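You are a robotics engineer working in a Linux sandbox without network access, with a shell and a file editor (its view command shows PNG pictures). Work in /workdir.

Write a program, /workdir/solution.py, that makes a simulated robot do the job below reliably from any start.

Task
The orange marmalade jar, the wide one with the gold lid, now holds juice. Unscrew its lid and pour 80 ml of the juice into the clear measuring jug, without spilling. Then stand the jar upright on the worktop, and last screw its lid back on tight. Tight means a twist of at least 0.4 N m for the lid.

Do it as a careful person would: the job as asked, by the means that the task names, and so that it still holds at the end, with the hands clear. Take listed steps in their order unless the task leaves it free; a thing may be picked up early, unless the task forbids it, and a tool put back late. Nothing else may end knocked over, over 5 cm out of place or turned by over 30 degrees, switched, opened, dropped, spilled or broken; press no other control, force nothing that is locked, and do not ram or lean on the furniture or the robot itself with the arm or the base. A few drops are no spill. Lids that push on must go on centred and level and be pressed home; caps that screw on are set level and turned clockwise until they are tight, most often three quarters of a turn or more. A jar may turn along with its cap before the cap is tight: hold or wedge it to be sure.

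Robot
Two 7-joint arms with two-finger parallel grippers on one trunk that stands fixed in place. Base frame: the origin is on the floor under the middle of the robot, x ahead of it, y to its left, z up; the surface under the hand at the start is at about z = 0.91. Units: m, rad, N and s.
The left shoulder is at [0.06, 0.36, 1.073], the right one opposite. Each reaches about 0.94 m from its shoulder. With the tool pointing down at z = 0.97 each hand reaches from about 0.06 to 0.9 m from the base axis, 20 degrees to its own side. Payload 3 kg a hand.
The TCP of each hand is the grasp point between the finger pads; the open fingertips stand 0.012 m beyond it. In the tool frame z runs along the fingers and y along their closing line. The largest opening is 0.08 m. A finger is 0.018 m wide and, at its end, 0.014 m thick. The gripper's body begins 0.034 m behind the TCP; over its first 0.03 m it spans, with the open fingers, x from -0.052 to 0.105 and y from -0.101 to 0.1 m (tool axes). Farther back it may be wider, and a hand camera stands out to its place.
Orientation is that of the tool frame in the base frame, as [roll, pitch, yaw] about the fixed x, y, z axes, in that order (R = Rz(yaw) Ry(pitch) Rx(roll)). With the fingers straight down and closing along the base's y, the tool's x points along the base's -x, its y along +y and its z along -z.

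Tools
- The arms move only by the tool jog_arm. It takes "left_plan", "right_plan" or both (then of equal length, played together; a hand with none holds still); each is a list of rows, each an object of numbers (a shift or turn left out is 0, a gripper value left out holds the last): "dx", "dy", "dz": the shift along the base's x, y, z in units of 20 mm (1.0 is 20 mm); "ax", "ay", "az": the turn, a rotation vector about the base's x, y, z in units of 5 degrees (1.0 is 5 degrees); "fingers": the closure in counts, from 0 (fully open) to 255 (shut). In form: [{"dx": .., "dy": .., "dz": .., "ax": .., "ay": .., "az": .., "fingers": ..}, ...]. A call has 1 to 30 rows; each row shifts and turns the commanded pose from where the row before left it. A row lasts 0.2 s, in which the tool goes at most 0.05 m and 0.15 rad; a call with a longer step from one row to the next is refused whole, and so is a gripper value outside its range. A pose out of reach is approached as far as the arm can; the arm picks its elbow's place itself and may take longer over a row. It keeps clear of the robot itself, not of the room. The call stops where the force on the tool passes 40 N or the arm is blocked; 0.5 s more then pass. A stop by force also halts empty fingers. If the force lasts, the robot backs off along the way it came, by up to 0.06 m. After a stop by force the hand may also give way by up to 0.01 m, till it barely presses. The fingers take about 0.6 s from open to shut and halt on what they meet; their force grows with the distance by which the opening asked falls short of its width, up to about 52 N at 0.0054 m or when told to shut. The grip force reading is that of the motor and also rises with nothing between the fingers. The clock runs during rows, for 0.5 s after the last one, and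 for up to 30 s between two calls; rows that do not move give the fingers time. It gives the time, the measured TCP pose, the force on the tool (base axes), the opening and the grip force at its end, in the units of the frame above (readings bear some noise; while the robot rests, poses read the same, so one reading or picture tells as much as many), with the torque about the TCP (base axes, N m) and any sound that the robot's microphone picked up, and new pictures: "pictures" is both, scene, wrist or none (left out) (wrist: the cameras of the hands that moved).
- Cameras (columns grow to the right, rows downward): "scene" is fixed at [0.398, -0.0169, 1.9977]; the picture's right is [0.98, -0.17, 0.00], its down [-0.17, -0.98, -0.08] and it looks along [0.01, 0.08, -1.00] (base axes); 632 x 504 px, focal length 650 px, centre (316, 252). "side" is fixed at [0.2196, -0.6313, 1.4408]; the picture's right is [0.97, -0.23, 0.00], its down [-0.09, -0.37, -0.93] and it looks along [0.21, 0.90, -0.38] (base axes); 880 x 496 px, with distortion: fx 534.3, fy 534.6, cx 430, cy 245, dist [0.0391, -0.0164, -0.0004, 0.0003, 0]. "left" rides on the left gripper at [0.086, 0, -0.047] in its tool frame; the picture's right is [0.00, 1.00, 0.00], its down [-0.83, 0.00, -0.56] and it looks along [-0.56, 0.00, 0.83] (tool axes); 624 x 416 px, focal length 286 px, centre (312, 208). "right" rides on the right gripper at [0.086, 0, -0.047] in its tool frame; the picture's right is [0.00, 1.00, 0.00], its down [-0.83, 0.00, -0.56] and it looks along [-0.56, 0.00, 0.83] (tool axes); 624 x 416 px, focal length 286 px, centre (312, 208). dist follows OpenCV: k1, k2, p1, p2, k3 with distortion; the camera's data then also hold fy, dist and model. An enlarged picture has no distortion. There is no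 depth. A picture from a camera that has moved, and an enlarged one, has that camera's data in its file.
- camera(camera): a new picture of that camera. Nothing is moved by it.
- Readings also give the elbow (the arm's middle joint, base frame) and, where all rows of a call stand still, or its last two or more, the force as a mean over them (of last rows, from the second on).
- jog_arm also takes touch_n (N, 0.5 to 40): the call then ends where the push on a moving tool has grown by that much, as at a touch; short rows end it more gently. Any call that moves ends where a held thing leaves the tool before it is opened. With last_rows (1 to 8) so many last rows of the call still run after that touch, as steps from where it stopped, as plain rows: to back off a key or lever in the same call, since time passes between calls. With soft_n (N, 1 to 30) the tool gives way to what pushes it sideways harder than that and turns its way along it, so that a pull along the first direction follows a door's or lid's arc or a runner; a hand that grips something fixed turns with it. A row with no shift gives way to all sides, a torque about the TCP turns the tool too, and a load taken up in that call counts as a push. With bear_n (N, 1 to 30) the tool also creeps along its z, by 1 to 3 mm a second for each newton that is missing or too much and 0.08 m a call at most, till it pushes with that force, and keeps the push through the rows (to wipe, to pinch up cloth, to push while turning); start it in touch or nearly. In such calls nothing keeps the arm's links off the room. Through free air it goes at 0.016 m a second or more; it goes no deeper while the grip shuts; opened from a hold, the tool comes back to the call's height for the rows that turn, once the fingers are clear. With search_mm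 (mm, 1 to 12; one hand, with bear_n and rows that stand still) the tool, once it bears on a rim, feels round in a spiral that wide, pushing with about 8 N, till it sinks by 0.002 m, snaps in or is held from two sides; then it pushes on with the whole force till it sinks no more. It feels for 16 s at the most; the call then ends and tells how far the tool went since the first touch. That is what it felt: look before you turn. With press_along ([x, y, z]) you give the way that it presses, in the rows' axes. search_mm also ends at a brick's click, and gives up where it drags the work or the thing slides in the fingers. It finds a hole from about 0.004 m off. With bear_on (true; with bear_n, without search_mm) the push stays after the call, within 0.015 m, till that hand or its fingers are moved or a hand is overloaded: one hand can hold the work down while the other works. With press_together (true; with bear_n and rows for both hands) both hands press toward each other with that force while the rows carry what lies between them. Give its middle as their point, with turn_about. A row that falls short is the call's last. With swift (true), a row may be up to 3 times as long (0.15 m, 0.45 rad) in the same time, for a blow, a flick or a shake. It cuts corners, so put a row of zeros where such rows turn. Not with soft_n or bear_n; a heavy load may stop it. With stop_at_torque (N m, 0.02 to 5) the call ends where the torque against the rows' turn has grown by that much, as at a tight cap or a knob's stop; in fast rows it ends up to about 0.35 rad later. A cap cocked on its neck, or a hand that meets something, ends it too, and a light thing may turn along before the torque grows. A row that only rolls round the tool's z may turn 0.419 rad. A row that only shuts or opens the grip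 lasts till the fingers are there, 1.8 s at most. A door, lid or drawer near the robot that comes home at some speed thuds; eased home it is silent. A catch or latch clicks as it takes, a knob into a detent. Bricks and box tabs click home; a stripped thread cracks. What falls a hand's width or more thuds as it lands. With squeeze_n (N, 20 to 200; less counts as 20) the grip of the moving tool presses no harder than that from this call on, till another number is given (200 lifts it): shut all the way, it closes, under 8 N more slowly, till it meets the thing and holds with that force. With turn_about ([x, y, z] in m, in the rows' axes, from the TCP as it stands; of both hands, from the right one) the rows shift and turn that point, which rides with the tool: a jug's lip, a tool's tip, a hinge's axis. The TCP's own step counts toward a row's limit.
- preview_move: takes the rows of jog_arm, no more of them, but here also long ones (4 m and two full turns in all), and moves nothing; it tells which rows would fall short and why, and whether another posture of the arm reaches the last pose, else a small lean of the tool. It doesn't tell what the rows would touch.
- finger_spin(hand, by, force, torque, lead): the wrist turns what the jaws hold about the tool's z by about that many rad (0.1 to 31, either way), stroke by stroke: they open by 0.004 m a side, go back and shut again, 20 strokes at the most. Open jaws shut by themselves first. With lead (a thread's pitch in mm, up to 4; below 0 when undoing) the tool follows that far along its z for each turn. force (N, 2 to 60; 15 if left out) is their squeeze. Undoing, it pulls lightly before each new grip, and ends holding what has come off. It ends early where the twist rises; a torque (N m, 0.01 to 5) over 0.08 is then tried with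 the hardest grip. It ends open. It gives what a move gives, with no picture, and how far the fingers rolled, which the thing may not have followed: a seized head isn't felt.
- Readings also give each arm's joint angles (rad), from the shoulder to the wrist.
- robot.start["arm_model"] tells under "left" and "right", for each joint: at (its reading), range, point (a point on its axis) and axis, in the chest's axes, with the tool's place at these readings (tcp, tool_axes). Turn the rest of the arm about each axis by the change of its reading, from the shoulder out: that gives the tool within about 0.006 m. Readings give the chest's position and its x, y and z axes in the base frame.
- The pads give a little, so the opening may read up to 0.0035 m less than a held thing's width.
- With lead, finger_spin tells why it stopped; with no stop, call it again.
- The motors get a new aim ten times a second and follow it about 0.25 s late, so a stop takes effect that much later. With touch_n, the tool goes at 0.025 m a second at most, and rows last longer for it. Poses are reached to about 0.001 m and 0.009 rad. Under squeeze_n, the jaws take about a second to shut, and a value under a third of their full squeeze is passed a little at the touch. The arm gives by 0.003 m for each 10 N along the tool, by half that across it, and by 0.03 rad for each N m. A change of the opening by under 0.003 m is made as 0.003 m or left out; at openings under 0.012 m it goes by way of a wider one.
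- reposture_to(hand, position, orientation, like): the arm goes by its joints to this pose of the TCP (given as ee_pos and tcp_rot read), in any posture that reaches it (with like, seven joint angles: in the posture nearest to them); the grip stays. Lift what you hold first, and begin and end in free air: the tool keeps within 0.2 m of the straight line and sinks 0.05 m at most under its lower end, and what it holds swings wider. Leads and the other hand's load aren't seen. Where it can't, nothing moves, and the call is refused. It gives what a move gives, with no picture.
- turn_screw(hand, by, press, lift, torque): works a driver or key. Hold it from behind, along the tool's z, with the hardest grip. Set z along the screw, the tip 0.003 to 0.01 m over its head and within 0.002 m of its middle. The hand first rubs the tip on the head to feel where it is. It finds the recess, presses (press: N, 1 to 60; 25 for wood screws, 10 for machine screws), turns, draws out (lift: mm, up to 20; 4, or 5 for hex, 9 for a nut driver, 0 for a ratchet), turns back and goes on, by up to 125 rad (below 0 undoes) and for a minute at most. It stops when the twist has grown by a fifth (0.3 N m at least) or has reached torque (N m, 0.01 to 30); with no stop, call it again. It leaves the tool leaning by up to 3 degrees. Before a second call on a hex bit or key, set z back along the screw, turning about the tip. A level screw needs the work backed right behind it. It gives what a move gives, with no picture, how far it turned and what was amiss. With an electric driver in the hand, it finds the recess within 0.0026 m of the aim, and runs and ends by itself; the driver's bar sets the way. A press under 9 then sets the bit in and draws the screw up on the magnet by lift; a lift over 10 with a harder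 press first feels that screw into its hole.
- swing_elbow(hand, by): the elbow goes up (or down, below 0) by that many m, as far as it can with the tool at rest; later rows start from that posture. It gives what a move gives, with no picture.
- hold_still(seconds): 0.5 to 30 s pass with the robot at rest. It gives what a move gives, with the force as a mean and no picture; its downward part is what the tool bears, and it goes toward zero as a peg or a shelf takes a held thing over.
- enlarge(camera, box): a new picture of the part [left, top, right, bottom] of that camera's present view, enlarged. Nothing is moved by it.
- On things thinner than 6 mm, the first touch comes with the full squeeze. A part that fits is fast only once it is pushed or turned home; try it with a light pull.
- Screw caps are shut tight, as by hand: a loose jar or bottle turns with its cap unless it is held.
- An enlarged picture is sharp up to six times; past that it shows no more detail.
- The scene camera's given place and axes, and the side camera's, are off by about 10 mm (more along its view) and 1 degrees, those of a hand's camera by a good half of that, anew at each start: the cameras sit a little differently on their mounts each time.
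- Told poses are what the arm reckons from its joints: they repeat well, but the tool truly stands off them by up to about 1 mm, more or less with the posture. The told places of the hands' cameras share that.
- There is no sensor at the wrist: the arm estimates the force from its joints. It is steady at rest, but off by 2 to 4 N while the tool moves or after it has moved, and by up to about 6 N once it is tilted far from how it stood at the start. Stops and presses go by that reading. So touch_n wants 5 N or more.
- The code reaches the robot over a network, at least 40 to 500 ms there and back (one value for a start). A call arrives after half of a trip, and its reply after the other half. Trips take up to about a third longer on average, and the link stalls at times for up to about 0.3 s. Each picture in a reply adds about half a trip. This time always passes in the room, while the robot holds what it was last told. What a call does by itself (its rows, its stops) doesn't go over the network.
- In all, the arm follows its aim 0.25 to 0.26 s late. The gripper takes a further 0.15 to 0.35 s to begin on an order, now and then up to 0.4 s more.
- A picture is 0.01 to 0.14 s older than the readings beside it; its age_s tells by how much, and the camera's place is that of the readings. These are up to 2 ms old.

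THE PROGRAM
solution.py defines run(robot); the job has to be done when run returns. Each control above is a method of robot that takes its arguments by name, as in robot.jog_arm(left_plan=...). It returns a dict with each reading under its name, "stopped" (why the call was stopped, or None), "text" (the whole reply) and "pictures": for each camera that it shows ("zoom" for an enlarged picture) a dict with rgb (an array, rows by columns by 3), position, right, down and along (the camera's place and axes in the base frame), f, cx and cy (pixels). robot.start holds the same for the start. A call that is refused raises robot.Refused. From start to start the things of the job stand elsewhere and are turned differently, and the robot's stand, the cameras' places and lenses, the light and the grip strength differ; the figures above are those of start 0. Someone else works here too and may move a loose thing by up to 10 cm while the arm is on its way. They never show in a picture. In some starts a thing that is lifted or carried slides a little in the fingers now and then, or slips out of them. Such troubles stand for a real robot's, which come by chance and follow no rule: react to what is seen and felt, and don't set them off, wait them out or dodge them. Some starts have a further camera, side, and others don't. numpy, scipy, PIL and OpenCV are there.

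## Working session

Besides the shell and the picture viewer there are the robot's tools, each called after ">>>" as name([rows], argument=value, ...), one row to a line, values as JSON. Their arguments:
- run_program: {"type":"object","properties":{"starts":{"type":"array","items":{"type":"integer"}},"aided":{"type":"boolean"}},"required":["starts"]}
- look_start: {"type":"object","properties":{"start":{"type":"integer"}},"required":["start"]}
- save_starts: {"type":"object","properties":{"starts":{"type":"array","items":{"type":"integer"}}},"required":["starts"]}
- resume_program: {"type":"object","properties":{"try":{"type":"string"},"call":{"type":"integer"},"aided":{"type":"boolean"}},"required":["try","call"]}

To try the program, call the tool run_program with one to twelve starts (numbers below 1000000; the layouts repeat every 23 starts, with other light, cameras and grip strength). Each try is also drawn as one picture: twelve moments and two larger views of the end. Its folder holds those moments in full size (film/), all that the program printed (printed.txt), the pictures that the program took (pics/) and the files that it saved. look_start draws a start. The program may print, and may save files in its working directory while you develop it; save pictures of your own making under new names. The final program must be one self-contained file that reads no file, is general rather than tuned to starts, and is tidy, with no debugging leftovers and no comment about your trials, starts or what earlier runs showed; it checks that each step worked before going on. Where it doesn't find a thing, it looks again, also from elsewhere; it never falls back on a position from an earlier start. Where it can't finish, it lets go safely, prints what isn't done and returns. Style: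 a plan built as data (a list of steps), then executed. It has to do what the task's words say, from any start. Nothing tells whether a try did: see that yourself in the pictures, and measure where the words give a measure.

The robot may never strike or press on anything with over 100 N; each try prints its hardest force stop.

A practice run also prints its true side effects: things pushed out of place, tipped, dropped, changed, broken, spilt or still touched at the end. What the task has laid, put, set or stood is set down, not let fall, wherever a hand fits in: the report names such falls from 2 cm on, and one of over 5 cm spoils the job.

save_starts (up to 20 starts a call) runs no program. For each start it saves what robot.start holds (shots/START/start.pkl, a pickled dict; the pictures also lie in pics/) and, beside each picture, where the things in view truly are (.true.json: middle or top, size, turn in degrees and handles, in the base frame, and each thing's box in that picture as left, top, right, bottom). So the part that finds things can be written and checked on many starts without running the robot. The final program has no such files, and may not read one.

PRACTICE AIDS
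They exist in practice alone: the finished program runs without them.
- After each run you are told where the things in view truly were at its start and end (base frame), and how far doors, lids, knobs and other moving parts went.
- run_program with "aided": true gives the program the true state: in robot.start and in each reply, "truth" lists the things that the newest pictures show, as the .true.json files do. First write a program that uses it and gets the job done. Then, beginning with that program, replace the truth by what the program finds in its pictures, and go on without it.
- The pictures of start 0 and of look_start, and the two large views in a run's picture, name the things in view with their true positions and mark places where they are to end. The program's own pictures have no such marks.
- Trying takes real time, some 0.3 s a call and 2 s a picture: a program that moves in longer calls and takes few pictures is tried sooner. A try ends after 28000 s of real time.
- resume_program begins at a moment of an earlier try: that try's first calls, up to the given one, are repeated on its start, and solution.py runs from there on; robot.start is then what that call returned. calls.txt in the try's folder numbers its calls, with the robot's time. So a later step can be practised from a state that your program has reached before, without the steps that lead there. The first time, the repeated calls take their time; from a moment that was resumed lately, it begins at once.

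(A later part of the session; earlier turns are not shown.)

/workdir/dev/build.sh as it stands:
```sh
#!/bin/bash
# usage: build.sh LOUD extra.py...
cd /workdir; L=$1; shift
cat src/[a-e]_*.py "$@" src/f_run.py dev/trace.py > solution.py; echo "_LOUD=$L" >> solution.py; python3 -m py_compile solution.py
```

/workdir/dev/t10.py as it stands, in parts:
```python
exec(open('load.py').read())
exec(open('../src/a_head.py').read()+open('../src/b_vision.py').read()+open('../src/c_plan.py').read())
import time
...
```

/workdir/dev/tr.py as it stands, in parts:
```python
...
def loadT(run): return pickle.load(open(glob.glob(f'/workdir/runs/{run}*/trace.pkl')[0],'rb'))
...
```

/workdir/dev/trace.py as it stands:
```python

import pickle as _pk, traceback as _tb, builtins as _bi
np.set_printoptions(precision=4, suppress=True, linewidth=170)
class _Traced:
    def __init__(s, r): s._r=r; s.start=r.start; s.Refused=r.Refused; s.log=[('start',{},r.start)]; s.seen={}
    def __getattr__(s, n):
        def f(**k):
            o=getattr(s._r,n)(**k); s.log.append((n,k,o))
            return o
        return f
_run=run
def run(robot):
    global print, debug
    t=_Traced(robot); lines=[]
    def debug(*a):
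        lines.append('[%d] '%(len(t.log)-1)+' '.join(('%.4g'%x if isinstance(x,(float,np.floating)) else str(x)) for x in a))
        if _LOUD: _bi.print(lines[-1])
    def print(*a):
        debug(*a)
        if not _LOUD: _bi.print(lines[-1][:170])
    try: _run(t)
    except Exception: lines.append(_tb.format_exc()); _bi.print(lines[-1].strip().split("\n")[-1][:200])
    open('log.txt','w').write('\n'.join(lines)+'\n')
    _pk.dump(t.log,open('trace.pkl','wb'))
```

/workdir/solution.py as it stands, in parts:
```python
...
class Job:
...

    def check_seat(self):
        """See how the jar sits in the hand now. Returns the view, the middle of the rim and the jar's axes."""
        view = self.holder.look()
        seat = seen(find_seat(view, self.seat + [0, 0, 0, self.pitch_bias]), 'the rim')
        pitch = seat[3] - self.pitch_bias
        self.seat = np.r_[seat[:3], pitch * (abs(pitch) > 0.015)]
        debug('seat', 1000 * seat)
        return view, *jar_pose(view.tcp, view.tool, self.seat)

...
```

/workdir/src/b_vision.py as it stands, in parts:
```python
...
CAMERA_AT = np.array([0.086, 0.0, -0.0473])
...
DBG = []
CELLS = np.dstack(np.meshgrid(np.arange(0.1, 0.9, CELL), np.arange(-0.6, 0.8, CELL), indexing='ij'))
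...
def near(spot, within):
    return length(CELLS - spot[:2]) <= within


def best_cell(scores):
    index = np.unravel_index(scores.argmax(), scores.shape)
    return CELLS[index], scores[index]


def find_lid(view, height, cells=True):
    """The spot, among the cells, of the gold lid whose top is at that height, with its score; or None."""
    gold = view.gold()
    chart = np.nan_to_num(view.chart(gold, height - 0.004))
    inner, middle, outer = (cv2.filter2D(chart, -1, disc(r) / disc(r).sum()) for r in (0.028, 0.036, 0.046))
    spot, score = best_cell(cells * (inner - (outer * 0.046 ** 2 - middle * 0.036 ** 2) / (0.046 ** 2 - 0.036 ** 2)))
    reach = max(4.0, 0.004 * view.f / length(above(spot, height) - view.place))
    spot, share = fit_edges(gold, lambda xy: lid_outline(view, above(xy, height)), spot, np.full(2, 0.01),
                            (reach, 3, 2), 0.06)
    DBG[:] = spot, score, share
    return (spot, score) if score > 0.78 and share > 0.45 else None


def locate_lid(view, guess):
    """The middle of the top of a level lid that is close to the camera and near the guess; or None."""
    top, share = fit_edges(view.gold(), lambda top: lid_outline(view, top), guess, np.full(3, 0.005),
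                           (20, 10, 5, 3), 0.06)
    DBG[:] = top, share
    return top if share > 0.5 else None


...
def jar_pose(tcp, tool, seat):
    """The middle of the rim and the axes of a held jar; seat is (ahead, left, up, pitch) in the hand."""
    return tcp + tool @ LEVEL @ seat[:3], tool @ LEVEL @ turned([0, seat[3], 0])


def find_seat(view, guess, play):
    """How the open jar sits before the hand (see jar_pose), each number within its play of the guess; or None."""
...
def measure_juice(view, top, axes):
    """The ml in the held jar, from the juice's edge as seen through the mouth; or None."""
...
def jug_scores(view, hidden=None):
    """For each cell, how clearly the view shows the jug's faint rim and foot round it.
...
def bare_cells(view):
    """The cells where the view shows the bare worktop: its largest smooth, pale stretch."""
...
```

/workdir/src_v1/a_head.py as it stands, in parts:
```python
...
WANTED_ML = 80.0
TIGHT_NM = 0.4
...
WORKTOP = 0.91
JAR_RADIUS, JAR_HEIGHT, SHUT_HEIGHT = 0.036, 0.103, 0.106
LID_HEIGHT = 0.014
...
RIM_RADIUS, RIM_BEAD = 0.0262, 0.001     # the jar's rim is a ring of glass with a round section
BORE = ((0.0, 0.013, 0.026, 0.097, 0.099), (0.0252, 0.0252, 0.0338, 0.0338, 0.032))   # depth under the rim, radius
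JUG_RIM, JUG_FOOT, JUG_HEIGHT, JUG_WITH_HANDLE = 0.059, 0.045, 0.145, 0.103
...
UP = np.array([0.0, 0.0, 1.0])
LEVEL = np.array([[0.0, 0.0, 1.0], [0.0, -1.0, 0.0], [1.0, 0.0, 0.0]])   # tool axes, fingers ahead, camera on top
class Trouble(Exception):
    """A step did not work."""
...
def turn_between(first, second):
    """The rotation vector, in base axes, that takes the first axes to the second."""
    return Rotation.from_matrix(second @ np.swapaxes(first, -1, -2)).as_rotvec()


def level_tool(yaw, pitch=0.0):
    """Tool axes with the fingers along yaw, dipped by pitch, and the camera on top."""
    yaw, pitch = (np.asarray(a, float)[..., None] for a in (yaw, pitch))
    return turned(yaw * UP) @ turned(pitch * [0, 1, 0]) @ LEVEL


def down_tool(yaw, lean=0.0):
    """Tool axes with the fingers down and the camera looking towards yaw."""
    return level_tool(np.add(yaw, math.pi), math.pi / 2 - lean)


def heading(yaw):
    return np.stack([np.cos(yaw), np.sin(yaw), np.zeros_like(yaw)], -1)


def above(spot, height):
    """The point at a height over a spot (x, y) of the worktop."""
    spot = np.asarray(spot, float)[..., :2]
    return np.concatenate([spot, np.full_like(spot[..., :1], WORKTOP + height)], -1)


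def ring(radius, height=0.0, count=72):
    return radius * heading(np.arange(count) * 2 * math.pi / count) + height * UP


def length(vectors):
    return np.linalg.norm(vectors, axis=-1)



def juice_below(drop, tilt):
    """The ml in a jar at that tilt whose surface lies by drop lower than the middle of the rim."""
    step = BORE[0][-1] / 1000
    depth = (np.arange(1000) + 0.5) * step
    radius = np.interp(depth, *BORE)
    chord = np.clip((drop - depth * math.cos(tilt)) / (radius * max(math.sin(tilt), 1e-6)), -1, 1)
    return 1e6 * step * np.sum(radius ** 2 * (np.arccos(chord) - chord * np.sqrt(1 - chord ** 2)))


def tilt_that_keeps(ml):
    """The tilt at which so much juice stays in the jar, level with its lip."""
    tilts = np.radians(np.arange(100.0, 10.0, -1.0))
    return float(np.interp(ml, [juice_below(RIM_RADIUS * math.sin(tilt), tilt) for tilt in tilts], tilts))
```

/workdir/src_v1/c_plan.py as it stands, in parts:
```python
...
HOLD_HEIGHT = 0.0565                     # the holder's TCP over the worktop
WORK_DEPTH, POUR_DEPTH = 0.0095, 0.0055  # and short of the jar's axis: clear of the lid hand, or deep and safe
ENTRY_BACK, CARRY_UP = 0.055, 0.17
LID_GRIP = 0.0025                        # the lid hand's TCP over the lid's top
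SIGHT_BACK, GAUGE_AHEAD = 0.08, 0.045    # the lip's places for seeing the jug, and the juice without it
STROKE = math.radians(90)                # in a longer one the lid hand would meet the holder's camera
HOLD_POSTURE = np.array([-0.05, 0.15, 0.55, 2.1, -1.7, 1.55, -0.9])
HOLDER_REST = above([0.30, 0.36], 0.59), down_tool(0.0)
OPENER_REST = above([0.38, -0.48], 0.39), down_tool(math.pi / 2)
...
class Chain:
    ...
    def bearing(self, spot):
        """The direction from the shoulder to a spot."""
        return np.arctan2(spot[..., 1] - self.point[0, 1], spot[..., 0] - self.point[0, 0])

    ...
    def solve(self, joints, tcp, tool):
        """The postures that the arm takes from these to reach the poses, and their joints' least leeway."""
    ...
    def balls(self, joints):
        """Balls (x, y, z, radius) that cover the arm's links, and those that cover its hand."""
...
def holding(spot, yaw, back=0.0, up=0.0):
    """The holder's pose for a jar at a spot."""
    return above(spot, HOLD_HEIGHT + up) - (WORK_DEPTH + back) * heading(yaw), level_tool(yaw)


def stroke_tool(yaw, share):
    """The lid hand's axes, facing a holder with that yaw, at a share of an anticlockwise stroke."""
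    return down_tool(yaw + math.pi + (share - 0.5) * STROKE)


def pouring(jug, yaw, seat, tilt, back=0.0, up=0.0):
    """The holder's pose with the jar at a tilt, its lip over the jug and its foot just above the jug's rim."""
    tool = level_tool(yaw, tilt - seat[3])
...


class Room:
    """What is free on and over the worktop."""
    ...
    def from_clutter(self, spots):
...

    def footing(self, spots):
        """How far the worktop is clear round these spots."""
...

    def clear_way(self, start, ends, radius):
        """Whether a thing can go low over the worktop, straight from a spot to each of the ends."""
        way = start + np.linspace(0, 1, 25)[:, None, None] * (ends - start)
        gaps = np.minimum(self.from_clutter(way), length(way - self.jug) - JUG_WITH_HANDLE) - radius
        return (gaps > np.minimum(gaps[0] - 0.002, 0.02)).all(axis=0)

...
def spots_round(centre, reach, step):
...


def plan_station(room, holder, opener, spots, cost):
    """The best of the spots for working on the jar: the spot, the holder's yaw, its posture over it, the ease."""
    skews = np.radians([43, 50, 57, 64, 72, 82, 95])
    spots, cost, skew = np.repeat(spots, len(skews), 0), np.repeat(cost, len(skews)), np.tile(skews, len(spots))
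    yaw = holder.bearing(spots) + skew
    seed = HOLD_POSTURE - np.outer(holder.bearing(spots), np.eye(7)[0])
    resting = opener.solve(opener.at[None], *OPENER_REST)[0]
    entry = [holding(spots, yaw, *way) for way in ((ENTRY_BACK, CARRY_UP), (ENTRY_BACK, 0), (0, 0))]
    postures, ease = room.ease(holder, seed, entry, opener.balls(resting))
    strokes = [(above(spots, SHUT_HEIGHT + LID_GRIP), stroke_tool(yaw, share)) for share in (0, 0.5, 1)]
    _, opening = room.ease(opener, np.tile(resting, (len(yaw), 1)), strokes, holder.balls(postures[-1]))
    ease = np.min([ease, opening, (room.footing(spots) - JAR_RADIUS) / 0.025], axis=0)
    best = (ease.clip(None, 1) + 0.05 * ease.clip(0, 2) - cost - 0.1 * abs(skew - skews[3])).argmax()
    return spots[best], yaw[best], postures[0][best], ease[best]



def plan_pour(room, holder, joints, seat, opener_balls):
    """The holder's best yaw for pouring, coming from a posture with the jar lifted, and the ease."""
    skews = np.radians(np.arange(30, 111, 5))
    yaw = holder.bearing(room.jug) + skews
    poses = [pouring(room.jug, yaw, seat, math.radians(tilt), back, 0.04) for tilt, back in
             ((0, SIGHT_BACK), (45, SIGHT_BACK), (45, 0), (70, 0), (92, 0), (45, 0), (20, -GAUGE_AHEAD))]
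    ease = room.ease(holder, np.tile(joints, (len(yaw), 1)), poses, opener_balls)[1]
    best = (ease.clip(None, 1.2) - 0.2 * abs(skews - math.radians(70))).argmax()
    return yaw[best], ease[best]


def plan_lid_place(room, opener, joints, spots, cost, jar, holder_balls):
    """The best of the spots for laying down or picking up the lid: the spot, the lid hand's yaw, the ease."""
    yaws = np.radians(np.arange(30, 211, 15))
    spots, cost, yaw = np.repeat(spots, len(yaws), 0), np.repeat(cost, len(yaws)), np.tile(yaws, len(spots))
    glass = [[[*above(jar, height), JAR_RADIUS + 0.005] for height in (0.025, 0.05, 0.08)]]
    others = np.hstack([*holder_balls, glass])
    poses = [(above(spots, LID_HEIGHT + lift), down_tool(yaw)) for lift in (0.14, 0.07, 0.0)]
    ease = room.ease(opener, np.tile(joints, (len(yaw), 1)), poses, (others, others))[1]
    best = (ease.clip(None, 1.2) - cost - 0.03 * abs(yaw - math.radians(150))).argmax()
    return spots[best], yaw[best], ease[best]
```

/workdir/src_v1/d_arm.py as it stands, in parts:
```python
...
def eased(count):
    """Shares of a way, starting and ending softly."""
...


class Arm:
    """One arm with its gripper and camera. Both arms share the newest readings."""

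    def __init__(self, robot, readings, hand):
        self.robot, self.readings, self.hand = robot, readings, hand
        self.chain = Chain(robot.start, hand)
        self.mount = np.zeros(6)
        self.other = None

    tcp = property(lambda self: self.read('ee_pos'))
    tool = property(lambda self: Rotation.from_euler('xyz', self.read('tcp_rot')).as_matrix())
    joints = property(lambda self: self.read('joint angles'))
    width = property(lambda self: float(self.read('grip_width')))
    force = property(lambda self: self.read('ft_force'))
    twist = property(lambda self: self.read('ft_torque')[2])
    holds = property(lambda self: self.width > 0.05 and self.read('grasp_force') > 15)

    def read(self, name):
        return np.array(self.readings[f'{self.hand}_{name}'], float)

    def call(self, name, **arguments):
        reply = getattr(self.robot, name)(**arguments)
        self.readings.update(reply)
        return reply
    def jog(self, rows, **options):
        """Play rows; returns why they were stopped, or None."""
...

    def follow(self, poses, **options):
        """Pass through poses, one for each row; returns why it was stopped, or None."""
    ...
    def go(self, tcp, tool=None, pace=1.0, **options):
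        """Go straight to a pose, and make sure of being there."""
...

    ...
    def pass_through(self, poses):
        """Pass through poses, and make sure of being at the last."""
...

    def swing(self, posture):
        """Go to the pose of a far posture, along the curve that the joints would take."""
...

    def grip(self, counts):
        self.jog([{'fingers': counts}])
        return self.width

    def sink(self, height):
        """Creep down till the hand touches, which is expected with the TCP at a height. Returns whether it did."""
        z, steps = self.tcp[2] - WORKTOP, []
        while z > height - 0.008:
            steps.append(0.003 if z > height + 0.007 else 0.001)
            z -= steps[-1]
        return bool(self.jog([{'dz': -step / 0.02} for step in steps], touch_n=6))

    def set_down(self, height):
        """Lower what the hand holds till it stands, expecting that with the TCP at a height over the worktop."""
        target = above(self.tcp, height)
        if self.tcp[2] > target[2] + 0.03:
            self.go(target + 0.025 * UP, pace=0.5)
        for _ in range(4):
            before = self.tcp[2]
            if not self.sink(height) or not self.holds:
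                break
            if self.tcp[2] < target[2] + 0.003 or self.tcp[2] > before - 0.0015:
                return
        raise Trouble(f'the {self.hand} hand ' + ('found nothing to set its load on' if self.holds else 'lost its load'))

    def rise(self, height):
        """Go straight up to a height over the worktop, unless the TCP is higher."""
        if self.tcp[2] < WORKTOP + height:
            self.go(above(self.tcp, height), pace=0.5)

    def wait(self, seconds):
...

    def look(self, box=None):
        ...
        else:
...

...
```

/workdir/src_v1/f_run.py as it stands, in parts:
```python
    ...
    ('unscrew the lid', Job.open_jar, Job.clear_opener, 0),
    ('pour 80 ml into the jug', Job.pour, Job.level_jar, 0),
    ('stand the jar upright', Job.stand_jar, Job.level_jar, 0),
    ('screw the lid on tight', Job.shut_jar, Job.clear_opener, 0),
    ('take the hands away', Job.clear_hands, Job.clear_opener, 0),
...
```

```bash
cd /workdir; python3 - <<'E'
def sub(p,old,new):
    s=open(p).read(); assert s.count(old)>=1,(p,old[:60]); open(p,'w').write(s.replace(old,new))
def between(p,a,b,new):
    s=open(p).read(); i=s.index(a); j=s.index(b,i) if b else len(s); open(p,'w').write(s[:i]+new+s[j:])
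H='src/a_head.py'
sub(H,'''

def juice_below''','''
def juice_below''')
open(H,'a').write('''

def tilt_for_gauging(ml):
    """The tilt that brings so much juice well into view on the jar's far wall, yet not up to its shoulder."""
    radius = max(BORE[1])
    level = BORE[0][-1] - 1e-6 * ml / (math.pi * radius ** 2)
    return math.atan(np.clip((level - 0.035) / radius, 0.1, 0.9))
''')
P='src/c_plan.py'
sub(P,'SIGHT_BACK, GAUGE_AHEAD = 0.08, 0.045 ','SIGHT_BACK, GAUGE_AHEAD = 0.08, 0.06  ')
sub(P,'''    def clear_way(self''','''    def in_plain_view(self, place):
        """The cells that are seen from a place with no other thing in the way."""
        shares = np.array([0.0, 0.5, 1.0]) * 0.1 / (place[2] - WORKTOP)
        return np.all([self.from_clutter(CELLS + share * (place[:2] - CELLS)) > 0.005 for share in shares], axis=0)

    def clear_way(self''')
between(P,'def plan_station','def plan_pour','''def rank_stations(room, holder, opener, spots, yaw, cost):
    """The spots and holder's yaws at which both hands can work on the jar, the best first.

    With each come the holder's postures over the jar and at it.
    """
    seed = HOLD_POSTURE - np.outer(holder.bearing(spots), np.eye(7)[0])
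    resting = opener.solve(opener.at[None], *OPENER_REST)[0]
    entry = [holding(spots, yaw, *way) for way in ((ENTRY_BACK, CARRY_UP), (ENTRY_BACK, 0), (0, 0))]
    (over, _, at), ease = room.ease(holder, seed, entry, opener.balls(resting))
    strokes = [(above(spots, SHUT_HEIGHT + LID_GRIP), stroke_tool(yaw, share)) for share in (0, 0.5, 1)]
    _, opening = room.ease(opener, np.tile(resting, (len(yaw), 1)), strokes, holder.balls(at))
    ease = np.min([ease, opening, (room.footing(spots) - JAR_RADIUS) / 0.025], axis=0)
    order = (cost - ease.clip(None, 1) - 0.05 * ease.clip(0, 2)).argsort()
    return [(spots[k], yaw[k], over[k], at[k]) for k in order if ease[k] > 0.15]


''')
sub(P,'(20, -GAUGE_AHEAD))]','(35, -GAUGE_AHEAD))]')
sub(P,'''"""The holder's best yaw for pouring, coming from a posture with the jar lifted, and the ease."""''','''"""The holder's best yaw for pouring, coming from a posture with the jar lifted."""''')
sub(P,'''    best = (ease.clip(None, 1.2) - 0.2 * abs(skews - math.radians(70))).argmax()
    return yaw[best], ease[best]
''','''    best = (ease.clip(None, 1.2) - 0.2 * abs(skews - math.radians(70))).argmax()
    debug('pour yaw', np.degrees(yaw[best]), ease[best])
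    if ease[best] < 0.05:
        raise Trouble('there is no room to pour')
    return yaw[best]
''')
sub(P,'''the spot, the lid hand's yaw, the ease."""''','''the spot and the lid hand's yaw; or None."""''')
sub(P,'''    return spots[best], yaw[best], ease[best]
''','''    debug('lid place', spots[best], np.degrees(yaw[best]), ease[best])
    return (spots[best], yaw[best]) if ease[best] > 0.15 else None
''')
A='src/d_arm.py'
sub(A,'''    def __init__(self, robot, readings, hand):
        self.robot, self.readings, self.hand = robot, readings, hand
''','''    def __init__(self, robot, readings, hand, load_width):
        self.robot, self.readings, self.hand, self.load_width = robot, readings, hand, load_width
''')
sub(A,"holds = property(lambda self: self.width > 0.05 and self.read('grasp_force') > 15)","holds = property(lambda self: abs(self.width - self.load_width) < 0.0035 and self.read('grasp_force') > 15)\n    height = property(lambda self: self.tcp[2] - WORKTOP)")
between(A,'    def grip(self','    def sink','''    def open(self, counts=0):
        self.jog([{'fingers': counts}])

    def grip(self):
        self.jog([{'fingers': 255}])
        if not self.holds:
            raise Trouble(f'the {self.hand} hand has not got hold')

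''')
sub(A,"z, steps = self.tcp[2] - WORKTOP, []","z, steps = self.height, []")
between(A,"        target = above(self.tcp, height)\n","        raise Trouble(f'the {self.hand} hand ' +","""        if self.height > height + 0.03:
            self.go(above(self.tcp, height + 0.025), pace=0.5)
        for _ in range(4):
            before = self.height
            if not self.sink(height) or not self.holds:
                break
            if self.height < height + 0.003 or self.height > before - 0.0015:
                return
""")
sub(A,"if self.tcp[2] < WORKTOP + height:","if self.height < height:")
E
cat > src/e_job.py <<'E'

# ---------------------------------------------------------------- the job

SURVEYS = [([0.29, 0.27], [0.29, -0.09]), ([0.37, 0.37], [0.37, 0.0]),   # places of the left and right camera
           ([0.42, 0.12], [0.40, -0.26]), ([0.25, 0.33], [0.48, -0.08])]
SURVEY_HEIGHT, SURVEY_LEAN = 0.51, math.radians(14)
RIM_HEIGHT = JAR_HEIGHT - RIM_BEAD
LID_CARRY, LID_HOVER = 0.16, 0.019
LID_OVER_RIM = 0.0052                     # the shut lid's top, as the holder's camera sees both
RISE_PER_STROKE, LOOSE_RISE = 0.0011, 0.0035
AJAR = 20                                 # finger counts that just clear the lid
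HELD_PLAY, STANDING_PLAY = (0.012, 0, 0.014, 0.2), (0.01, 0.008, 0, 0)
CARRY_TILT, SIGHT_TILT = math.radians(15), math.radians(50)
FIRM_NM, AMPLE_NM = 1.4 * TIGHT_NM, 2 * TIGHT_NM


def seen(thing, name):
    if thing is None:
        raise Trouble(f'{name} is not to be seen where it was')
    return thing


class Job:
    """The steps, and what is known so far."""

    def __init__(self, robot):
        readings = dict(robot.start)
        self.holder, self.opener = Arm(robot, readings, 'left', 0.0705), Arm(robot, readings, 'right', 0.0595)
        self.holder.other, self.opener.other = self.opener, self.holder
        self.room = self.jar = self.lid = None        # the lid has a spot only while it lies on the worktop
        self.yaw = self.pour_yaw = None               # of the holder
        self.posture = self.first_posture = None      # the holder's over the jar, and before it went there
        self.seat = None                              # of the jar in the holder, once it has been opened
        self.aim = self.gauge_tilt = self.full_ml = self.left_ml = None

    poured_ml = property(lambda self: self.full_ml - self.left_ml if self.full_ml else 0.0)
    lifted = property(lambda self: self.holder.height > HOLD_HEIGHT + 0.03)

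    # ------------------------------------------------------------ finding and holding the jar

    def calibrate(self):
        self.holder.calibrate()
        self.opener.calibrate()

    def survey(self):
        """Find the jar, the jug and the free worktop, looking from more places till they are clear."""
        tool = down_tool(0.0, SURVEY_LEAN)
        bare, lids, rings = False, [], []
        for places in SURVEYS:
            moves = list(zip((self.holder, self.opener), above(places, SURVEY_HEIGHT) - tool @ CAMERA_AT))
            for arm, tcp in sorted(moves, key=lambda move: -abs(move[1][1] - move[0].other.tcp[1])):
                arm.go(tcp, tool)
            for view in (self.holder.look(), self.opener.look()):
                bare |= bare_cells(view)
                lids.append(find_lid(view, SHUT_HEIGHT))
                rings.append(jug_scores(view))
            if len(lids) < 4 or not any(lids):
                continue
            self.jar = max(filter(None, lids), key=lambda lid: lid[1])[0]
            jug = clear_best(np.sort(rings, axis=0)[-2:].mean(axis=0) * ~near(self.jar, JAR_RADIUS + JUG_FOOT))
            debug('survey', self.jar, jug, *DBG)
            if jug is not None:
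                self.room = Room(bare, self.jar, jug)
                return
        raise Trouble('the jug was not found' if any(lids) else 'the jar was not found')

    def best_station(self, spots, yaws, cost):
        """The best spot and holder's yaw for working on the jar, with the lid in reach if it is off; or None."""
        for spot, yaw, over, at in rank_stations(self.room, self.holder.chain, self.opener.chain, spots, yaws, cost):
            if self.lid is None or length(spot - self.lid) > 0.09 and self.way_to_lid(spot, at):
                return spot, yaw, over
        return None

    def way_to_lid(self, jar, holder_joints):
        return plan_lid_place(self.room, self.opener.chain, self.opener.joints, self.lid[None], [0], jar,
                              self.holder.chain.balls(holder_joints[None]))

    def choose_station(self):
        """The spot, near the jar's, where both hands can best work on it, with the holder's yaw and posture."""
        spots = spots_round(np.array([0.42, -0.06]), 0.3, 0.03)
        spots = np.vstack([self.jar, spots[(self.room.footing(spots) > JAR_RADIUS + 0.02) & (spots[:, 0] < 0.56)]])
        way = length(spots - self.jar)
        cost = way + 0.2 * (way > 0) + 0.3 * ~self.room.clear_way(self.jar, spots, JAR_RADIUS)
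        skews = np.radians([43, 50, 57, 64, 72, 82, 95])
        station = self.best_station(np.repeat(spots, len(skews), 0),
                                    np.add.outer(self.holder.chain.bearing(spots), skews).ravel(),
                                    np.add.outer(cost, 0.1 * abs(skews - skews[3])).ravel())
        if station is None:
            raise Trouble('there is no room to work on the jar')
        debug('station', station[0], np.degrees(station[1]))
        return station

    def take_lid(self, spot, height, tool, lifts=(0.14, 0.04)):
        """Home in on the lid from above and grip it. Returns its spot."""
        for lift in lifts:
            self.opener.go(above(spot, height + lift), tool)
            spot = seen(find_lid(self.opener.look(), height, near(spot, 0.03)), 'the lid')[0]
        self.opener.go(above(spot, height + 0.025), tool)
        self.opener.go(above(spot, height + LID_GRIP), tool, touch_n=10)
        self.opener.grip()
        return spot

    def make_room(self):
        """Carry the shut jar by its lid to where both hands can work on it, if it does not stand there."""
        arm = self.opener
        station, self.yaw, self.posture = self.choose_station()
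        if length(station - self.jar) < 1e-6:
            return
        lift = 0.02 if self.room.clear_way(self.jar, station[None], JAR_RADIUS)[0] else JUG_HEIGHT + 0.02
        stops = above(np.linspace(self.jar, station, 5), SHUT_HEIGHT + LID_GRIP)
        yaws = arm.chain.bearing(self.jar) + np.radians(np.arange(-80, 81, 10))
        poses = [(np.tile(stop, (len(yaws), 1)), down_tool(yaws)) for stop in stops]
        ease = self.room.ease(arm.chain, np.tile(arm.joints, (len(yaws), 1)), poses)[1]
        yaw = yaws[(ease.clip(None, 1.5) - 0.1 * abs(yaws - yaws.mean() + 0.4)).argmax()]
        self.holder.go(*HOLDER_REST)
        self.take_lid(self.jar, SHUT_HEIGHT, down_tool(yaw))
        arm.go(arm.tcp + lift * UP, pace=0.5)
        arm.go(stops[-1] + lift * UP, pace=0.6)
        arm.set_down(SHUT_HEIGHT + LID_GRIP)
        arm.open()
        arm.rise(SHUT_HEIGHT + 0.05)
        self.jar = seen(find_lid(arm.look(), SHUT_HEIGHT, near(station, 0.02)), 'the jar')[0]
        arm.rise(0.3)

    def spot_jar(self, within):
        """Where the holder's camera sees the standing jar, shut or open, near its known spot; or None."""
        view = self.holder.look()
        if self.seat is None:
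            found = find_lid(view, SHUT_HEIGHT, near(self.jar, within))
            return found and found[0]
        guess = np.r_[(above(self.jar, RIM_HEIGHT) - view.tcp) @ view.tool @ LEVEL, 0]
        seat = find_seat(view, guess, (within, within, 0, 0))
        debug('open jar', guess, *DBG)
        return None if seat is None else jar_pose(view.tcp, view.tool, seat)[0][:2]

    def close_in(self):
        """From above and behind the jar, bring the holder round it, looking at it on the way, and grip."""
        arm = self.holder
        for up in (0.06, 0.0):
            arm.go(*holding(self.jar, self.yaw, ENTRY_BACK, up), touch_n=12)
            if up or self.seat is not None:
                self.jar = seen(self.spot_jar(0.015), 'the jar')
            else:
                self.jar = seen(locate_lid(arm.look(), above(self.jar, SHUT_HEIGHT)), 'the jar')[:2]
        arm.go(*holding(self.jar, self.yaw, 0.04))
        arm.go(*holding(self.jar, self.yaw), pace=0.4, touch_n=10)
        arm.grip()

    def hold_jar(self):
        """Take the shut jar from the side."""
        self.opener.go(*OPENER_REST)
        self.first_posture = self.holder.joints
        self.holder.swing(self.posture)
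        self.jar = seen(self.spot_jar(0.015), 'the jar')
        self.close_in()

    def keep_hold(self):
        """Find the open jar and take it again if it has left the holder."""
        arm = self.holder
        if arm.holds:
            return
        arm.open()
        arm.rise(HOLD_HEIGHT + CARRY_UP)
        for back, up in ((0, 0.12), (0, CARRY_UP), (0.03, 0.14)):
            arm.go(*holding(self.jar, self.yaw, ENTRY_BACK + back, up))
            spot = self.spot_jar(0.05)
            if spot is not None:
                self.jar = spot
                return self.close_in()
        raise Trouble('the open jar does not stand where it was')

    # ------------------------------------------------------------ opening

    def lid_on_jar(self):
        """Where the holder's camera sees the top of the lid on the standing jar; or None."""
        return locate_lid(self.holder.look(), above(self.jar, SHUT_HEIGHT + LOOSE_RISE / 2))

    def find_loose_lid(self):
        """Find the lid on the worktop."""
        arm = self.opener
        views = [(above(self.jar + shift, 0.4), down_tool(math.radians(yaw)))
                 for shift, yaw in (([0.05, -0.2], 110), ([0.15, -0.08], 170), ([0.0, -0.12], 45))]
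        for pose in [OPENER_REST] + views:
            arm.go(*pose)
            view = arm.look()
            found = find_lid(view, LID_HEIGHT, self.room.in_plain_view(view.place))
            debug('loose lid', *DBG)
            if found:
                self.lid = found[0]
                return arm.go(*OPENER_REST)
        raise Trouble('the lid was not found')

    def unscrew(self):
        """Turn the lid, stroke by stroke, till it follows a light pull, and lift it."""
        arm = self.opener
        grip = above(self.take_lid(self.jar, SHUT_HEIGHT, stroke_tool(self.yaw, 0)), SHUT_HEIGHT + LID_GRIP)
        for stroke in range(9):
            rise = RISE_PER_STROKE * (stroke < 4) * UP
            arm.pass_through([(grip + share * rise, stroke_tool(self.yaw, share)) for share in eased(18)])
            grip = grip + rise
            if stroke >= 2:
                height = arm.height
                arm.jog([{'dz': 0.05}] * 4)
                debug('pull', arm.height - height, arm.force)
                if arm.height - height > 0.0028 or not arm.holds:
                    arm.go(grip + 0.02 * UP, touch_n=8)
                    return arm.rise(LID_CARRY)
                arm.jog([{'dz': -0.2}])
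            arm.open(AJAR)
            arm.go(grip, stroke_tool(self.yaw, 0))
            arm.grip()
        raise Trouble('the lid does not come off')

    def open_jar(self):
        """Unscrew the lid and lay it on the worktop."""
        arm = self.opener
        if self.lid_on_jar() is not None:
            self.unscrew()
            spots = spots_round(self.jar - [0, 0.2], 0.21, 0.03)
            spots = spots[(self.room.footing(spots) > 0.06) & (length(spots - self.jar) > 0.13)]
            place = plan_lid_place(self.room, arm.chain, arm.joints, spots, length(spots - self.jar), self.jar,
                                   self.holder.balls())
            if place is None:
                raise Trouble('there is no room for the lid')
            arm.go(above(place[0], LID_CARRY), down_tool(place[1]), pace=0.7)
            arm.set_down(LID_HEIGHT + LID_GRIP)
        self.clear_opener()
        self.seat = seen(find_seat(self.holder.look(), standing_seat(WORK_DEPTH), HELD_PLAY), 'the rim')

    # ------------------------------------------------------------ pouring

    def check_seat(self, play=HELD_PLAY):
        """See how the jar sits in the hand now. Returns the view, the middle of the rim and the jar's axes."""
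        view = self.holder.look()
        self.seat = seen(find_seat(view, self.seat, play), 'the rim')
        debug('seat', 1000 * self.seat)
        return view, *jar_pose(view.tcp, view.tool, self.seat)

    def regrip(self, depth):
        """Let the jar stand free, and take it again that far short of its axis."""
        arm = self.holder
        arm.open()
        arm.wait(0.5)
        self.jar = seen(self.spot_jar(0.015), 'the jar')
        arm.go(*holding(self.jar, self.yaw, depth - WORK_DEPTH), touch_n=10)
        arm.grip()
        self.seat = standing_seat(depth)
        self.check_seat()

    def lift_jar(self):
        self.keep_hold()
        if not self.lifted:
            self.regrip(POUR_DEPTH)
        self.holder.rise(HOLD_HEIGHT + CARRY_UP)

    def tip(self, degrees_per_s, *aim):
        """Bring the jar smoothly to a tilt, with its lip so far back from the jug's axis and so much higher."""
        start, change = self.aim, np.array(aim) - self.aim
        seconds = max(math.degrees(abs(change[0])) / degrees_per_s, length(change[1:]) / 0.05, 0.5)
        self.aim = np.array(aim)
        self.holder.pass_through([pouring(self.room.jug, self.pour_yaw, self.seat, *(start + share * change))
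                                  for share in eased(math.ceil(5 * seconds))])

    def hand_tilt(self):
        return -math.asin(self.holder.tool[2, 2])

    def dry_tilt(self):
        """A tilt at which the juice is still well short of the lip."""
        return tilt_that_keeps(self.left_ml) - math.radians(8)

    def gauge(self):
        """Measure the juice that is left in the jar."""
        for seconds in (1.5, 2, 3):
            self.holder.wait(seconds)
            ml = measure_juice(*self.check_seat())
            debug('gauge', ml, *DBG)
            if ml is not None:
                self.left_ml = ml
                return
        raise Trouble('the juice is not to be seen')

    def sight_jug(self):
        """For each cell near the jug's known spot, how clearly the holder's camera shows the jug there."""
        view, top, axes = self.check_seat()
        fingers = view.tcp + np.array([(0, y, z) for y in (-0.07, 0.07) for z in (0.012, -0.03)]) @ view.tool.T
        hidden = np.vstack([top + ring(RIM_RADIUS + 0.003) @ axes.T, fingers])
        return jug_scores(view, hidden) * near(self.room.jug, 0.13)

    def jug_in_place(self):
        scores = self.sight_jug()
        spot, score = best_cell(scores * near(self.room.jug, 0.012))
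        debug('jug', spot, score, scores.max())
        if score < max(0.28, 0.85 * scores.max()):
            return False
        self.room.jug = spot
        return True

    def come_to_jug(self):
        """Carry the jar to the jug's near side, following the jug if it stands elsewhere now."""
        arm = self.holder
        for _ in range(3):
            self.pour_yaw = plan_pour(self.room, arm.chain, arm.joints, self.seat, self.opener.balls())
            self.aim = np.array([CARRY_TILT, SIGHT_BACK, 0.04])
            arm.go(*pouring(self.room.jug, self.pour_yaw, self.seat, *self.aim), pace=0.4)
            if self.gauge_tilt is None:
                self.gauge()
                self.gauge_tilt = tilt_for_gauging(self.left_ml)
            tilt = min(SIGHT_TILT, self.dry_tilt())
            self.tip(15, tilt, SIGHT_BACK, 0.04)
            if self.jug_in_place():
                return
            scores = 0
            for back, up in ((0.08, 0.14), (0.14, 0.1), (0.02, 0.1)):
                self.tip(15, tilt, back, up)
                scores += self.sight_jug()
            self.tip(15, CARRY_TILT, SIGHT_BACK, 0.04)
            self.room.jug = seen(clear_best(scores), 'the jug')
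            debug('jug moved to', self.room.jug, *DBG)
        raise Trouble('the jug does not stay in one place')

    def pour_to(self, tilt):
        """Tip the jar slowly to a tilt, let it run till it stops, and come back. Returns the hand's tilt."""
        self.tip(15, self.dry_tilt(), 0.0, 0.0)
        if not self.jug_in_place():
            raise Trouble('the jug is not under the jar')
        self.tip(4, tilt - math.radians(1), 0.0, 0.0)
        self.tip(1, self.aim[0] + tilt - self.hand_tilt() - self.seat[3], 0.0, 0.0)
        self.holder.wait(4)
        reached = self.hand_tilt()
        self.tip(15, SIGHT_TILT, 0.0, 0.0)
        return reached

    def pour(self):
        """Pour most of the juice, measure what is left, and pour what is missing."""
        self.lift_jar()
        self.come_to_jug()
        extra, reached = math.radians(1), None   # the tilt that it takes beyond bringing the juice to the lip
        for _ in range(8):
            pitch = self.seat[3]
            self.tip(15, self.gauge_tilt, -GAUGE_AHEAD, 0.04)
            self.gauge()
            self.full_ml = self.full_ml or self.left_ml
            if reached is not None:
                needed = reached + min(pitch, self.seat[3]) - tilt_that_keeps(self.left_ml)
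                debug('POURED', self.poured_ml, 'full', self.full_ml, 'extra', np.degrees(extra), np.degrees(needed))
                extra = max(needed - math.radians(0.3) * (self.poured_ml < WANTED_ML - 10), 0)
            if self.poured_ml > WANTED_ML - 3:
                return
            if self.full_ml < WANTED_ML + 5:
                raise Trouble('there is too little juice in the jar')
            share = 0.75 if self.poured_ml < 0.4 * WANTED_ML else 1
            reached = self.pour_to(tilt_that_keeps(self.full_ml - share * WANTED_ML) + extra)
        raise Trouble('the juice does not run')

    def tip_back(self):
        if self.holder.holds and self.hand_tilt() > CARRY_TILT + 0.1:
            self.aim[0] = self.hand_tilt() + self.seat[3]
            self.tip(15, CARRY_TILT, self.aim[1], 0.04)

    def put_jar_down(self):
        arm = self.holder
        self.tip_back()
        arm.go(*holding(self.jar, self.yaw, POUR_DEPTH - WORK_DEPTH, CARRY_UP + 0.03), pace=0.4)
        self.check_seat()
        tool = level_tool(self.yaw, -self.seat[3])
        arm.go(above(self.jar, RIM_HEIGHT + CARRY_UP) - jar_pose(0, tool, self.seat)[0], tool)
        arm.set_down(arm.height - CARRY_UP)
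        debug('stood', arm.tcp, arm.force)

    def stand_jar(self):
        """Stand the jar on the worktop, where the lid can be fetched and put on, and hold it there."""
        if not self.lifted and self.lid_on_jar() is not None:
            return
        self.keep_hold()
        self.tip_back()
        self.find_loose_lid()
        if self.best_station(self.jar[None], np.array([self.yaw]), 0) is None:
            self.lift_jar()
            self.jar, self.yaw, _ = self.choose_station()
        if self.lifted:
            self.put_jar_down()
        self.regrip(WORK_DEPTH)

    # ------------------------------------------------------------ shutting

    def shut_jar(self):
        """Set the lid on the jar and screw it tight."""
        arm, tool = self.opener, stroke_tool(self.yaw, 1)
        if self.lid is None:
            self.unscrew()
        else:
            way = self.way_to_lid(self.jar, self.holder.joints)
            if way is None:
                raise Trouble('the lid is out of reach')
            self.take_lid(self.lid, LID_HEIGHT, down_tool(way[1]))
            arm.rise(LID_CARRY)
        self.lid = None
        top = jar_pose(self.holder.tcp, self.holder.tool, self.seat)[0] + LID_OVER_RIM * UP
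        hover = top + LID_HOVER * UP
        arm.go(above(top, LID_CARRY), tool, pace=0.7)
        arm.go(above(top, SHUT_HEIGHT + LID_GRIP + LID_HOVER), pace=0.5, touch_n=8)
        off = seen(locate_lid(self.holder.look(), hover), 'the lid') - hover
        debug('lid off by', 1000 * off, DBG[1])
        arm.go(arm.tcp - off)
        arm.set_down(arm.height - LID_HOVER + LOOSE_RISE)
        arm.open()
        arm.rise(SHUT_HEIGHT + 0.04)
        self.tighten(self.take_lid(self.jar, SHUT_HEIGHT + LOOSE_RISE, tool, (0.04,)))
        off = seen(self.lid_on_jar(), 'the lid') - top
        debug('shut off by', 1000 * off, DBG[1])
        if off[2] > 0.002:
            raise Trouble('the lid is not screwed home')

    def tighten(self, axis):
        """Turn the lid clockwise, bearing lightly on it, till both hands feel the twist; then let go."""
        arm, firm = self.opener, 0
        for stroke in range(1, 11):
            slack = arm.twist - self.holder.twist
            if stroke == 1:
                slack = 0.0
            stopped = arm.follow([(arm.tcp, stroke_tool(self.yaw, 1 - share)) for share in eased(24)],
                                 bear_n=5, stop_at_torque=FIRM_NM)
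            while True:
                twist = (arm.twist - self.holder.twist) / 2
                debug('turned', arm.tcp, np.degrees(turn_between(arm.tool, stroke_tool(self.yaw, 1))[2]), twist, arm.twist, self.holder.twist, slack, bool(stopped))
                firm += twist > FIRM_NM
                if twist > AMPLE_NM or firm == 6:
                    return arm.open()
                if not stopped or turn_between(stroke_tool(self.yaw, 0), arm.tool)[2] < 0:
                    break
                stopped = not arm.jog([{'az': -0.2}] * 3)
            arm.open(AJAR)
            arm.go(above(axis, SHUT_HEIGHT + LID_GRIP + max(LOOSE_RISE - stroke * RISE_PER_STROKE, 0)),
                   stroke_tool(self.yaw, 1))
            arm.grip()
        raise Trouble('the lid does not get tight')

    # ------------------------------------------------------------ letting go

    def clear_opener(self):
        arm = self.opener
        if arm.holds:
            arm.sink(LID_HEIGHT)
        arm.open()
        arm.rise(0.25)
        arm.go(*OPENER_REST)

    def clear_hands(self):
        """Let go of everything, setting it down first, and take both hands away."""
        arm = self.holder
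        self.clear_opener()
        if self.first_posture is None:
            return
        if arm.holds and self.lifted:
            self.put_jar_down()
        arm.open()
        if arm.height < HOLD_HEIGHT + 0.07:
            arm.go(*holding(self.jar, self.yaw, ENTRY_BACK, arm.height - HOLD_HEIGHT), pace=0.5)
        arm.rise(HOLD_HEIGHT + CARRY_UP)

    def start_over(self):
        self.clear_hands()
        if self.first_posture is not None:
            self.holder.swing(self.first_posture)
            self.first_posture = None
E
python3 - <<'E'
def sub(p,old,new):
    s=open(p).read(); assert s.count(old)>=1,(p,old[:60]); open(p,'w').write(s.replace(old,new))
sub('src/b_vision.py','''def find_lid(view''','''def clear_best(scores):
    """The best cell, if no other comes near its score; else None."""
    spot, score = best_cell(scores)
    DBG[:] = score, scores[~near(spot, 0.04)].max()
    return spot if score > 1.35 * scores[~near(spot, 0.04)].max() else None


def find_lid(view''')
sub('src/c_plan.py','''def stroke_tool''','''def standing_seat(depth):
    """How the standing jar sits in a holder that is so far short of its axis."""
    return np.array([depth, 0.0, RIM_HEIGHT - HOLD_HEIGHT, 0.0])


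def stroke_tool''')
sub('src/e_job.py','RIM_HEIGHT = JAR_HEIGHT - RIM_BEAD\n','')
sub('src/a_head.py','BORE = ((','RIM_HEIGHT = JAR_HEIGHT - RIM_BEAD\nBORE = ((')
sub('src/f_run.py','Job.level_jar','Job.tip_back')
sub('src/f_run.py','Job.shut_jar, Job.clear_opener, 0','Job.shut_jar, Job.clear_opener, 1')
E
grep -h -E "turned|nudged" runs/027_start{3,4,12}/log.txt >/dev/null; python3 - <<'E'
import sys; sys.path.insert(0,'/workdir/dev')
from tr import *
for r in ('026','027_start3','027_start4','027_start10','027_start12','027_start15','027_start17'):
    T=loadT(r); out=[]
    first=[i for i,(n,k,o) in enumerate(T) if 'bear_n' in k][0]
    for n,k,o in T[first-3:]:
        if 't' in o: out.append('%s%.2f/%.2f'%('o' if o['right_grasp_force']<5 else '',o['right_ft_torque'][2],o['left_ft_torque'][2]))
    print(r,' '.join(out[:-5]))
E
```

```text
026 o-0.01/-0.10 o-0.10/-0.13 -0.11/-0.12 0.02/-0.04 o0.07/-0.03 o-0.05/-0.04 -0.07/-0.04 -0.05/0.05 o-0.06/0.11 o-0.06/0.14 -0.03/0.15 -0.10/0.07 0.61/-0.52 0.68/-0.60 0.29/-0.29 o0.00/-0.16
027_start3 o0.03/0.16 o0.00/0.16 0.03/0.09 -0.09/0.10 o-0.04/0.17 o0.04/0.17 0.04/0.13 -0.02/0.05 o0.00/0.07 o0.04/0.07 0.11/0.00 0.74/-0.58 o-0.01/0.04 o0.00/0.06
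027_start4 o-0.15/-0.13 o-0.15/-0.16 -0.16/-0.08 -0.01/-0.13 o-0.07/-0.07 o-0.07/-0.09 -0.08/-0.07 0.03/-0.15 o-0.06/0.06 o-0.13/0.06 -0.06/0.06 0.71/-0.89 o-0.04/0.10 o-0.04/0.09
027_start10 o0.03/0.08 o0.04/0.10 0.04/0.10 0.10/0.23 o0.06/0.26 o-0.07/0.27 -0.05/0.32 -0.02/0.39 o0.00/0.22 o-0.17/0.10 -0.12/0.11 -0.14/0.37 0.39/-0.33 0.52/-0.38 0.40/-0.57 o-0.14/0.23 o-0.14/0.24
027_start12 o0.00/-0.31 o-0.04/-0.29 -0.01/-0.28 0.00/-0.36 o-0.06/-0.29 o-0.04/-0.29 -0.04/-0.28 0.03/-0.39 o-0.01/-0.30 o-0.12/-0.26 -0.16/-0.28 -0.03/-0.16 0.55/-0.81 0.50/-0.88 0.67/-0.97 o-0.04/-0.35 o-0.04/-0.36
027_start15 o0.16/0.02 o0.17/0.02 -0.05/0.01 0.04/0.03 o-0.04/0.06 o0.04/0.08 -0.06/0.07 0.02/0.08 o-0.05/0.15 o-0.04/0.17 -0.24/0.25 -0.08/0.43 0.35/-0.22 0.38/-0.26 0.55/-0.33 0.73/-0.43 0.72/-0.59 o0.11/0.15 o0.11/0.14
027_start17 o-0.02/-0.21 o-0.01/-0.22 -0.08/-0.24 0.05/-0.36 o0.00/-0.29 o-0.16/-0.29 -0.08/-0.29 0.07/-0.35 o0.02/-0.29 o-0.10/-0.29 -0.17/-0.19 -0.27/-0.02 0.29/-0.50 0.38/-0.74 0.57/-0.61 0.60/-0.65 0.55/-0.75 0.56/-0.79 0.83/-1.15 o-0.03/-0.17 o-0.03/-0.19
```

```bash
cd /workdir; python3 - <<'E'
def sub(p,old,new):
    s=open(p).read(); assert s.count(old)>=1,(p,old[:60]); open(p,'w').write(s.replace(old,new))
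J='src/e_job.py'
sub(J,'''            slack = arm.twist - self.holder.twist
            if stroke == 1:
                slack = 0.0
''','''            slack = arm.twist - self.holder.twist
''')
sub(J,"twist = (arm.twist - self.holder.twist) / 2","twist = (arm.twist - self.holder.twist - slack) / 2")
sub(J,"HELD_PLAY, STANDING_PLAY = (0.012, 0, 0.014, 0.2), (0.01, 0.008, 0, 0)","HELD_PLAY = (0.012, 0, 0.014, 0.2)        # how far the jar may slide in the fingers")
sub(J,"def check_seat(self, play=HELD_PLAY)","def check_seat(self)")
sub(J,"find_seat(view, self.seat, play)","find_seat(view, self.seat, HELD_PLAY)")
sub(J,'''        start, change = self.aim, np.array(aim) - self.aim
''','''        tilt = self.hand_tilt() + self.seat[3]
        off = self.holder.tcp - pouring(self.room.jug, self.pour_yaw, self.seat, tilt)[0]
        start = np.array([tilt, -off @ heading(self.pour_yaw), off[2]])
        change = aim - start
''')
sub(J,"        self.aim = np.array(aim)\n","")
sub(J,'''            self.aim = np.array([CARRY_TILT, SIGHT_BACK, 0.04])
            arm.go(*pouring(self.room.jug, self.pour_yaw, self.seat, *self.aim), pace=0.4)''','''            arm.go(*pouring(self.room.jug, self.pour_yaw, self.seat, CARRY_TILT, SIGHT_BACK, 0.04), pace=0.4)''')
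sub(J,"self.tip(1, self.aim[0] + tilt - self.hand_tilt() - self.seat[3], 0.0, 0.0)","self.tip(1, tilt, 0.0, 0.0)")
sub(J,'''            self.aim[0] = self.hand_tilt() + self.seat[3]
            self.tip(15, CARRY_TILT, self.aim[1], 0.04)''','''            self.tip(15, CARRY_TILT, 0.0, 0.04)''')
sub(J,"self.aim = self.gauge_tilt","self.gauge_tilt")
E
grep -n "self.aim" src/*.py; dev/build.sh False; python3 -c "
import ast,sys
try:
    import pyflakes; print('pyflakes')
except Exception as e: print(e)"
```

```text
No module named 'pyflakes'
```

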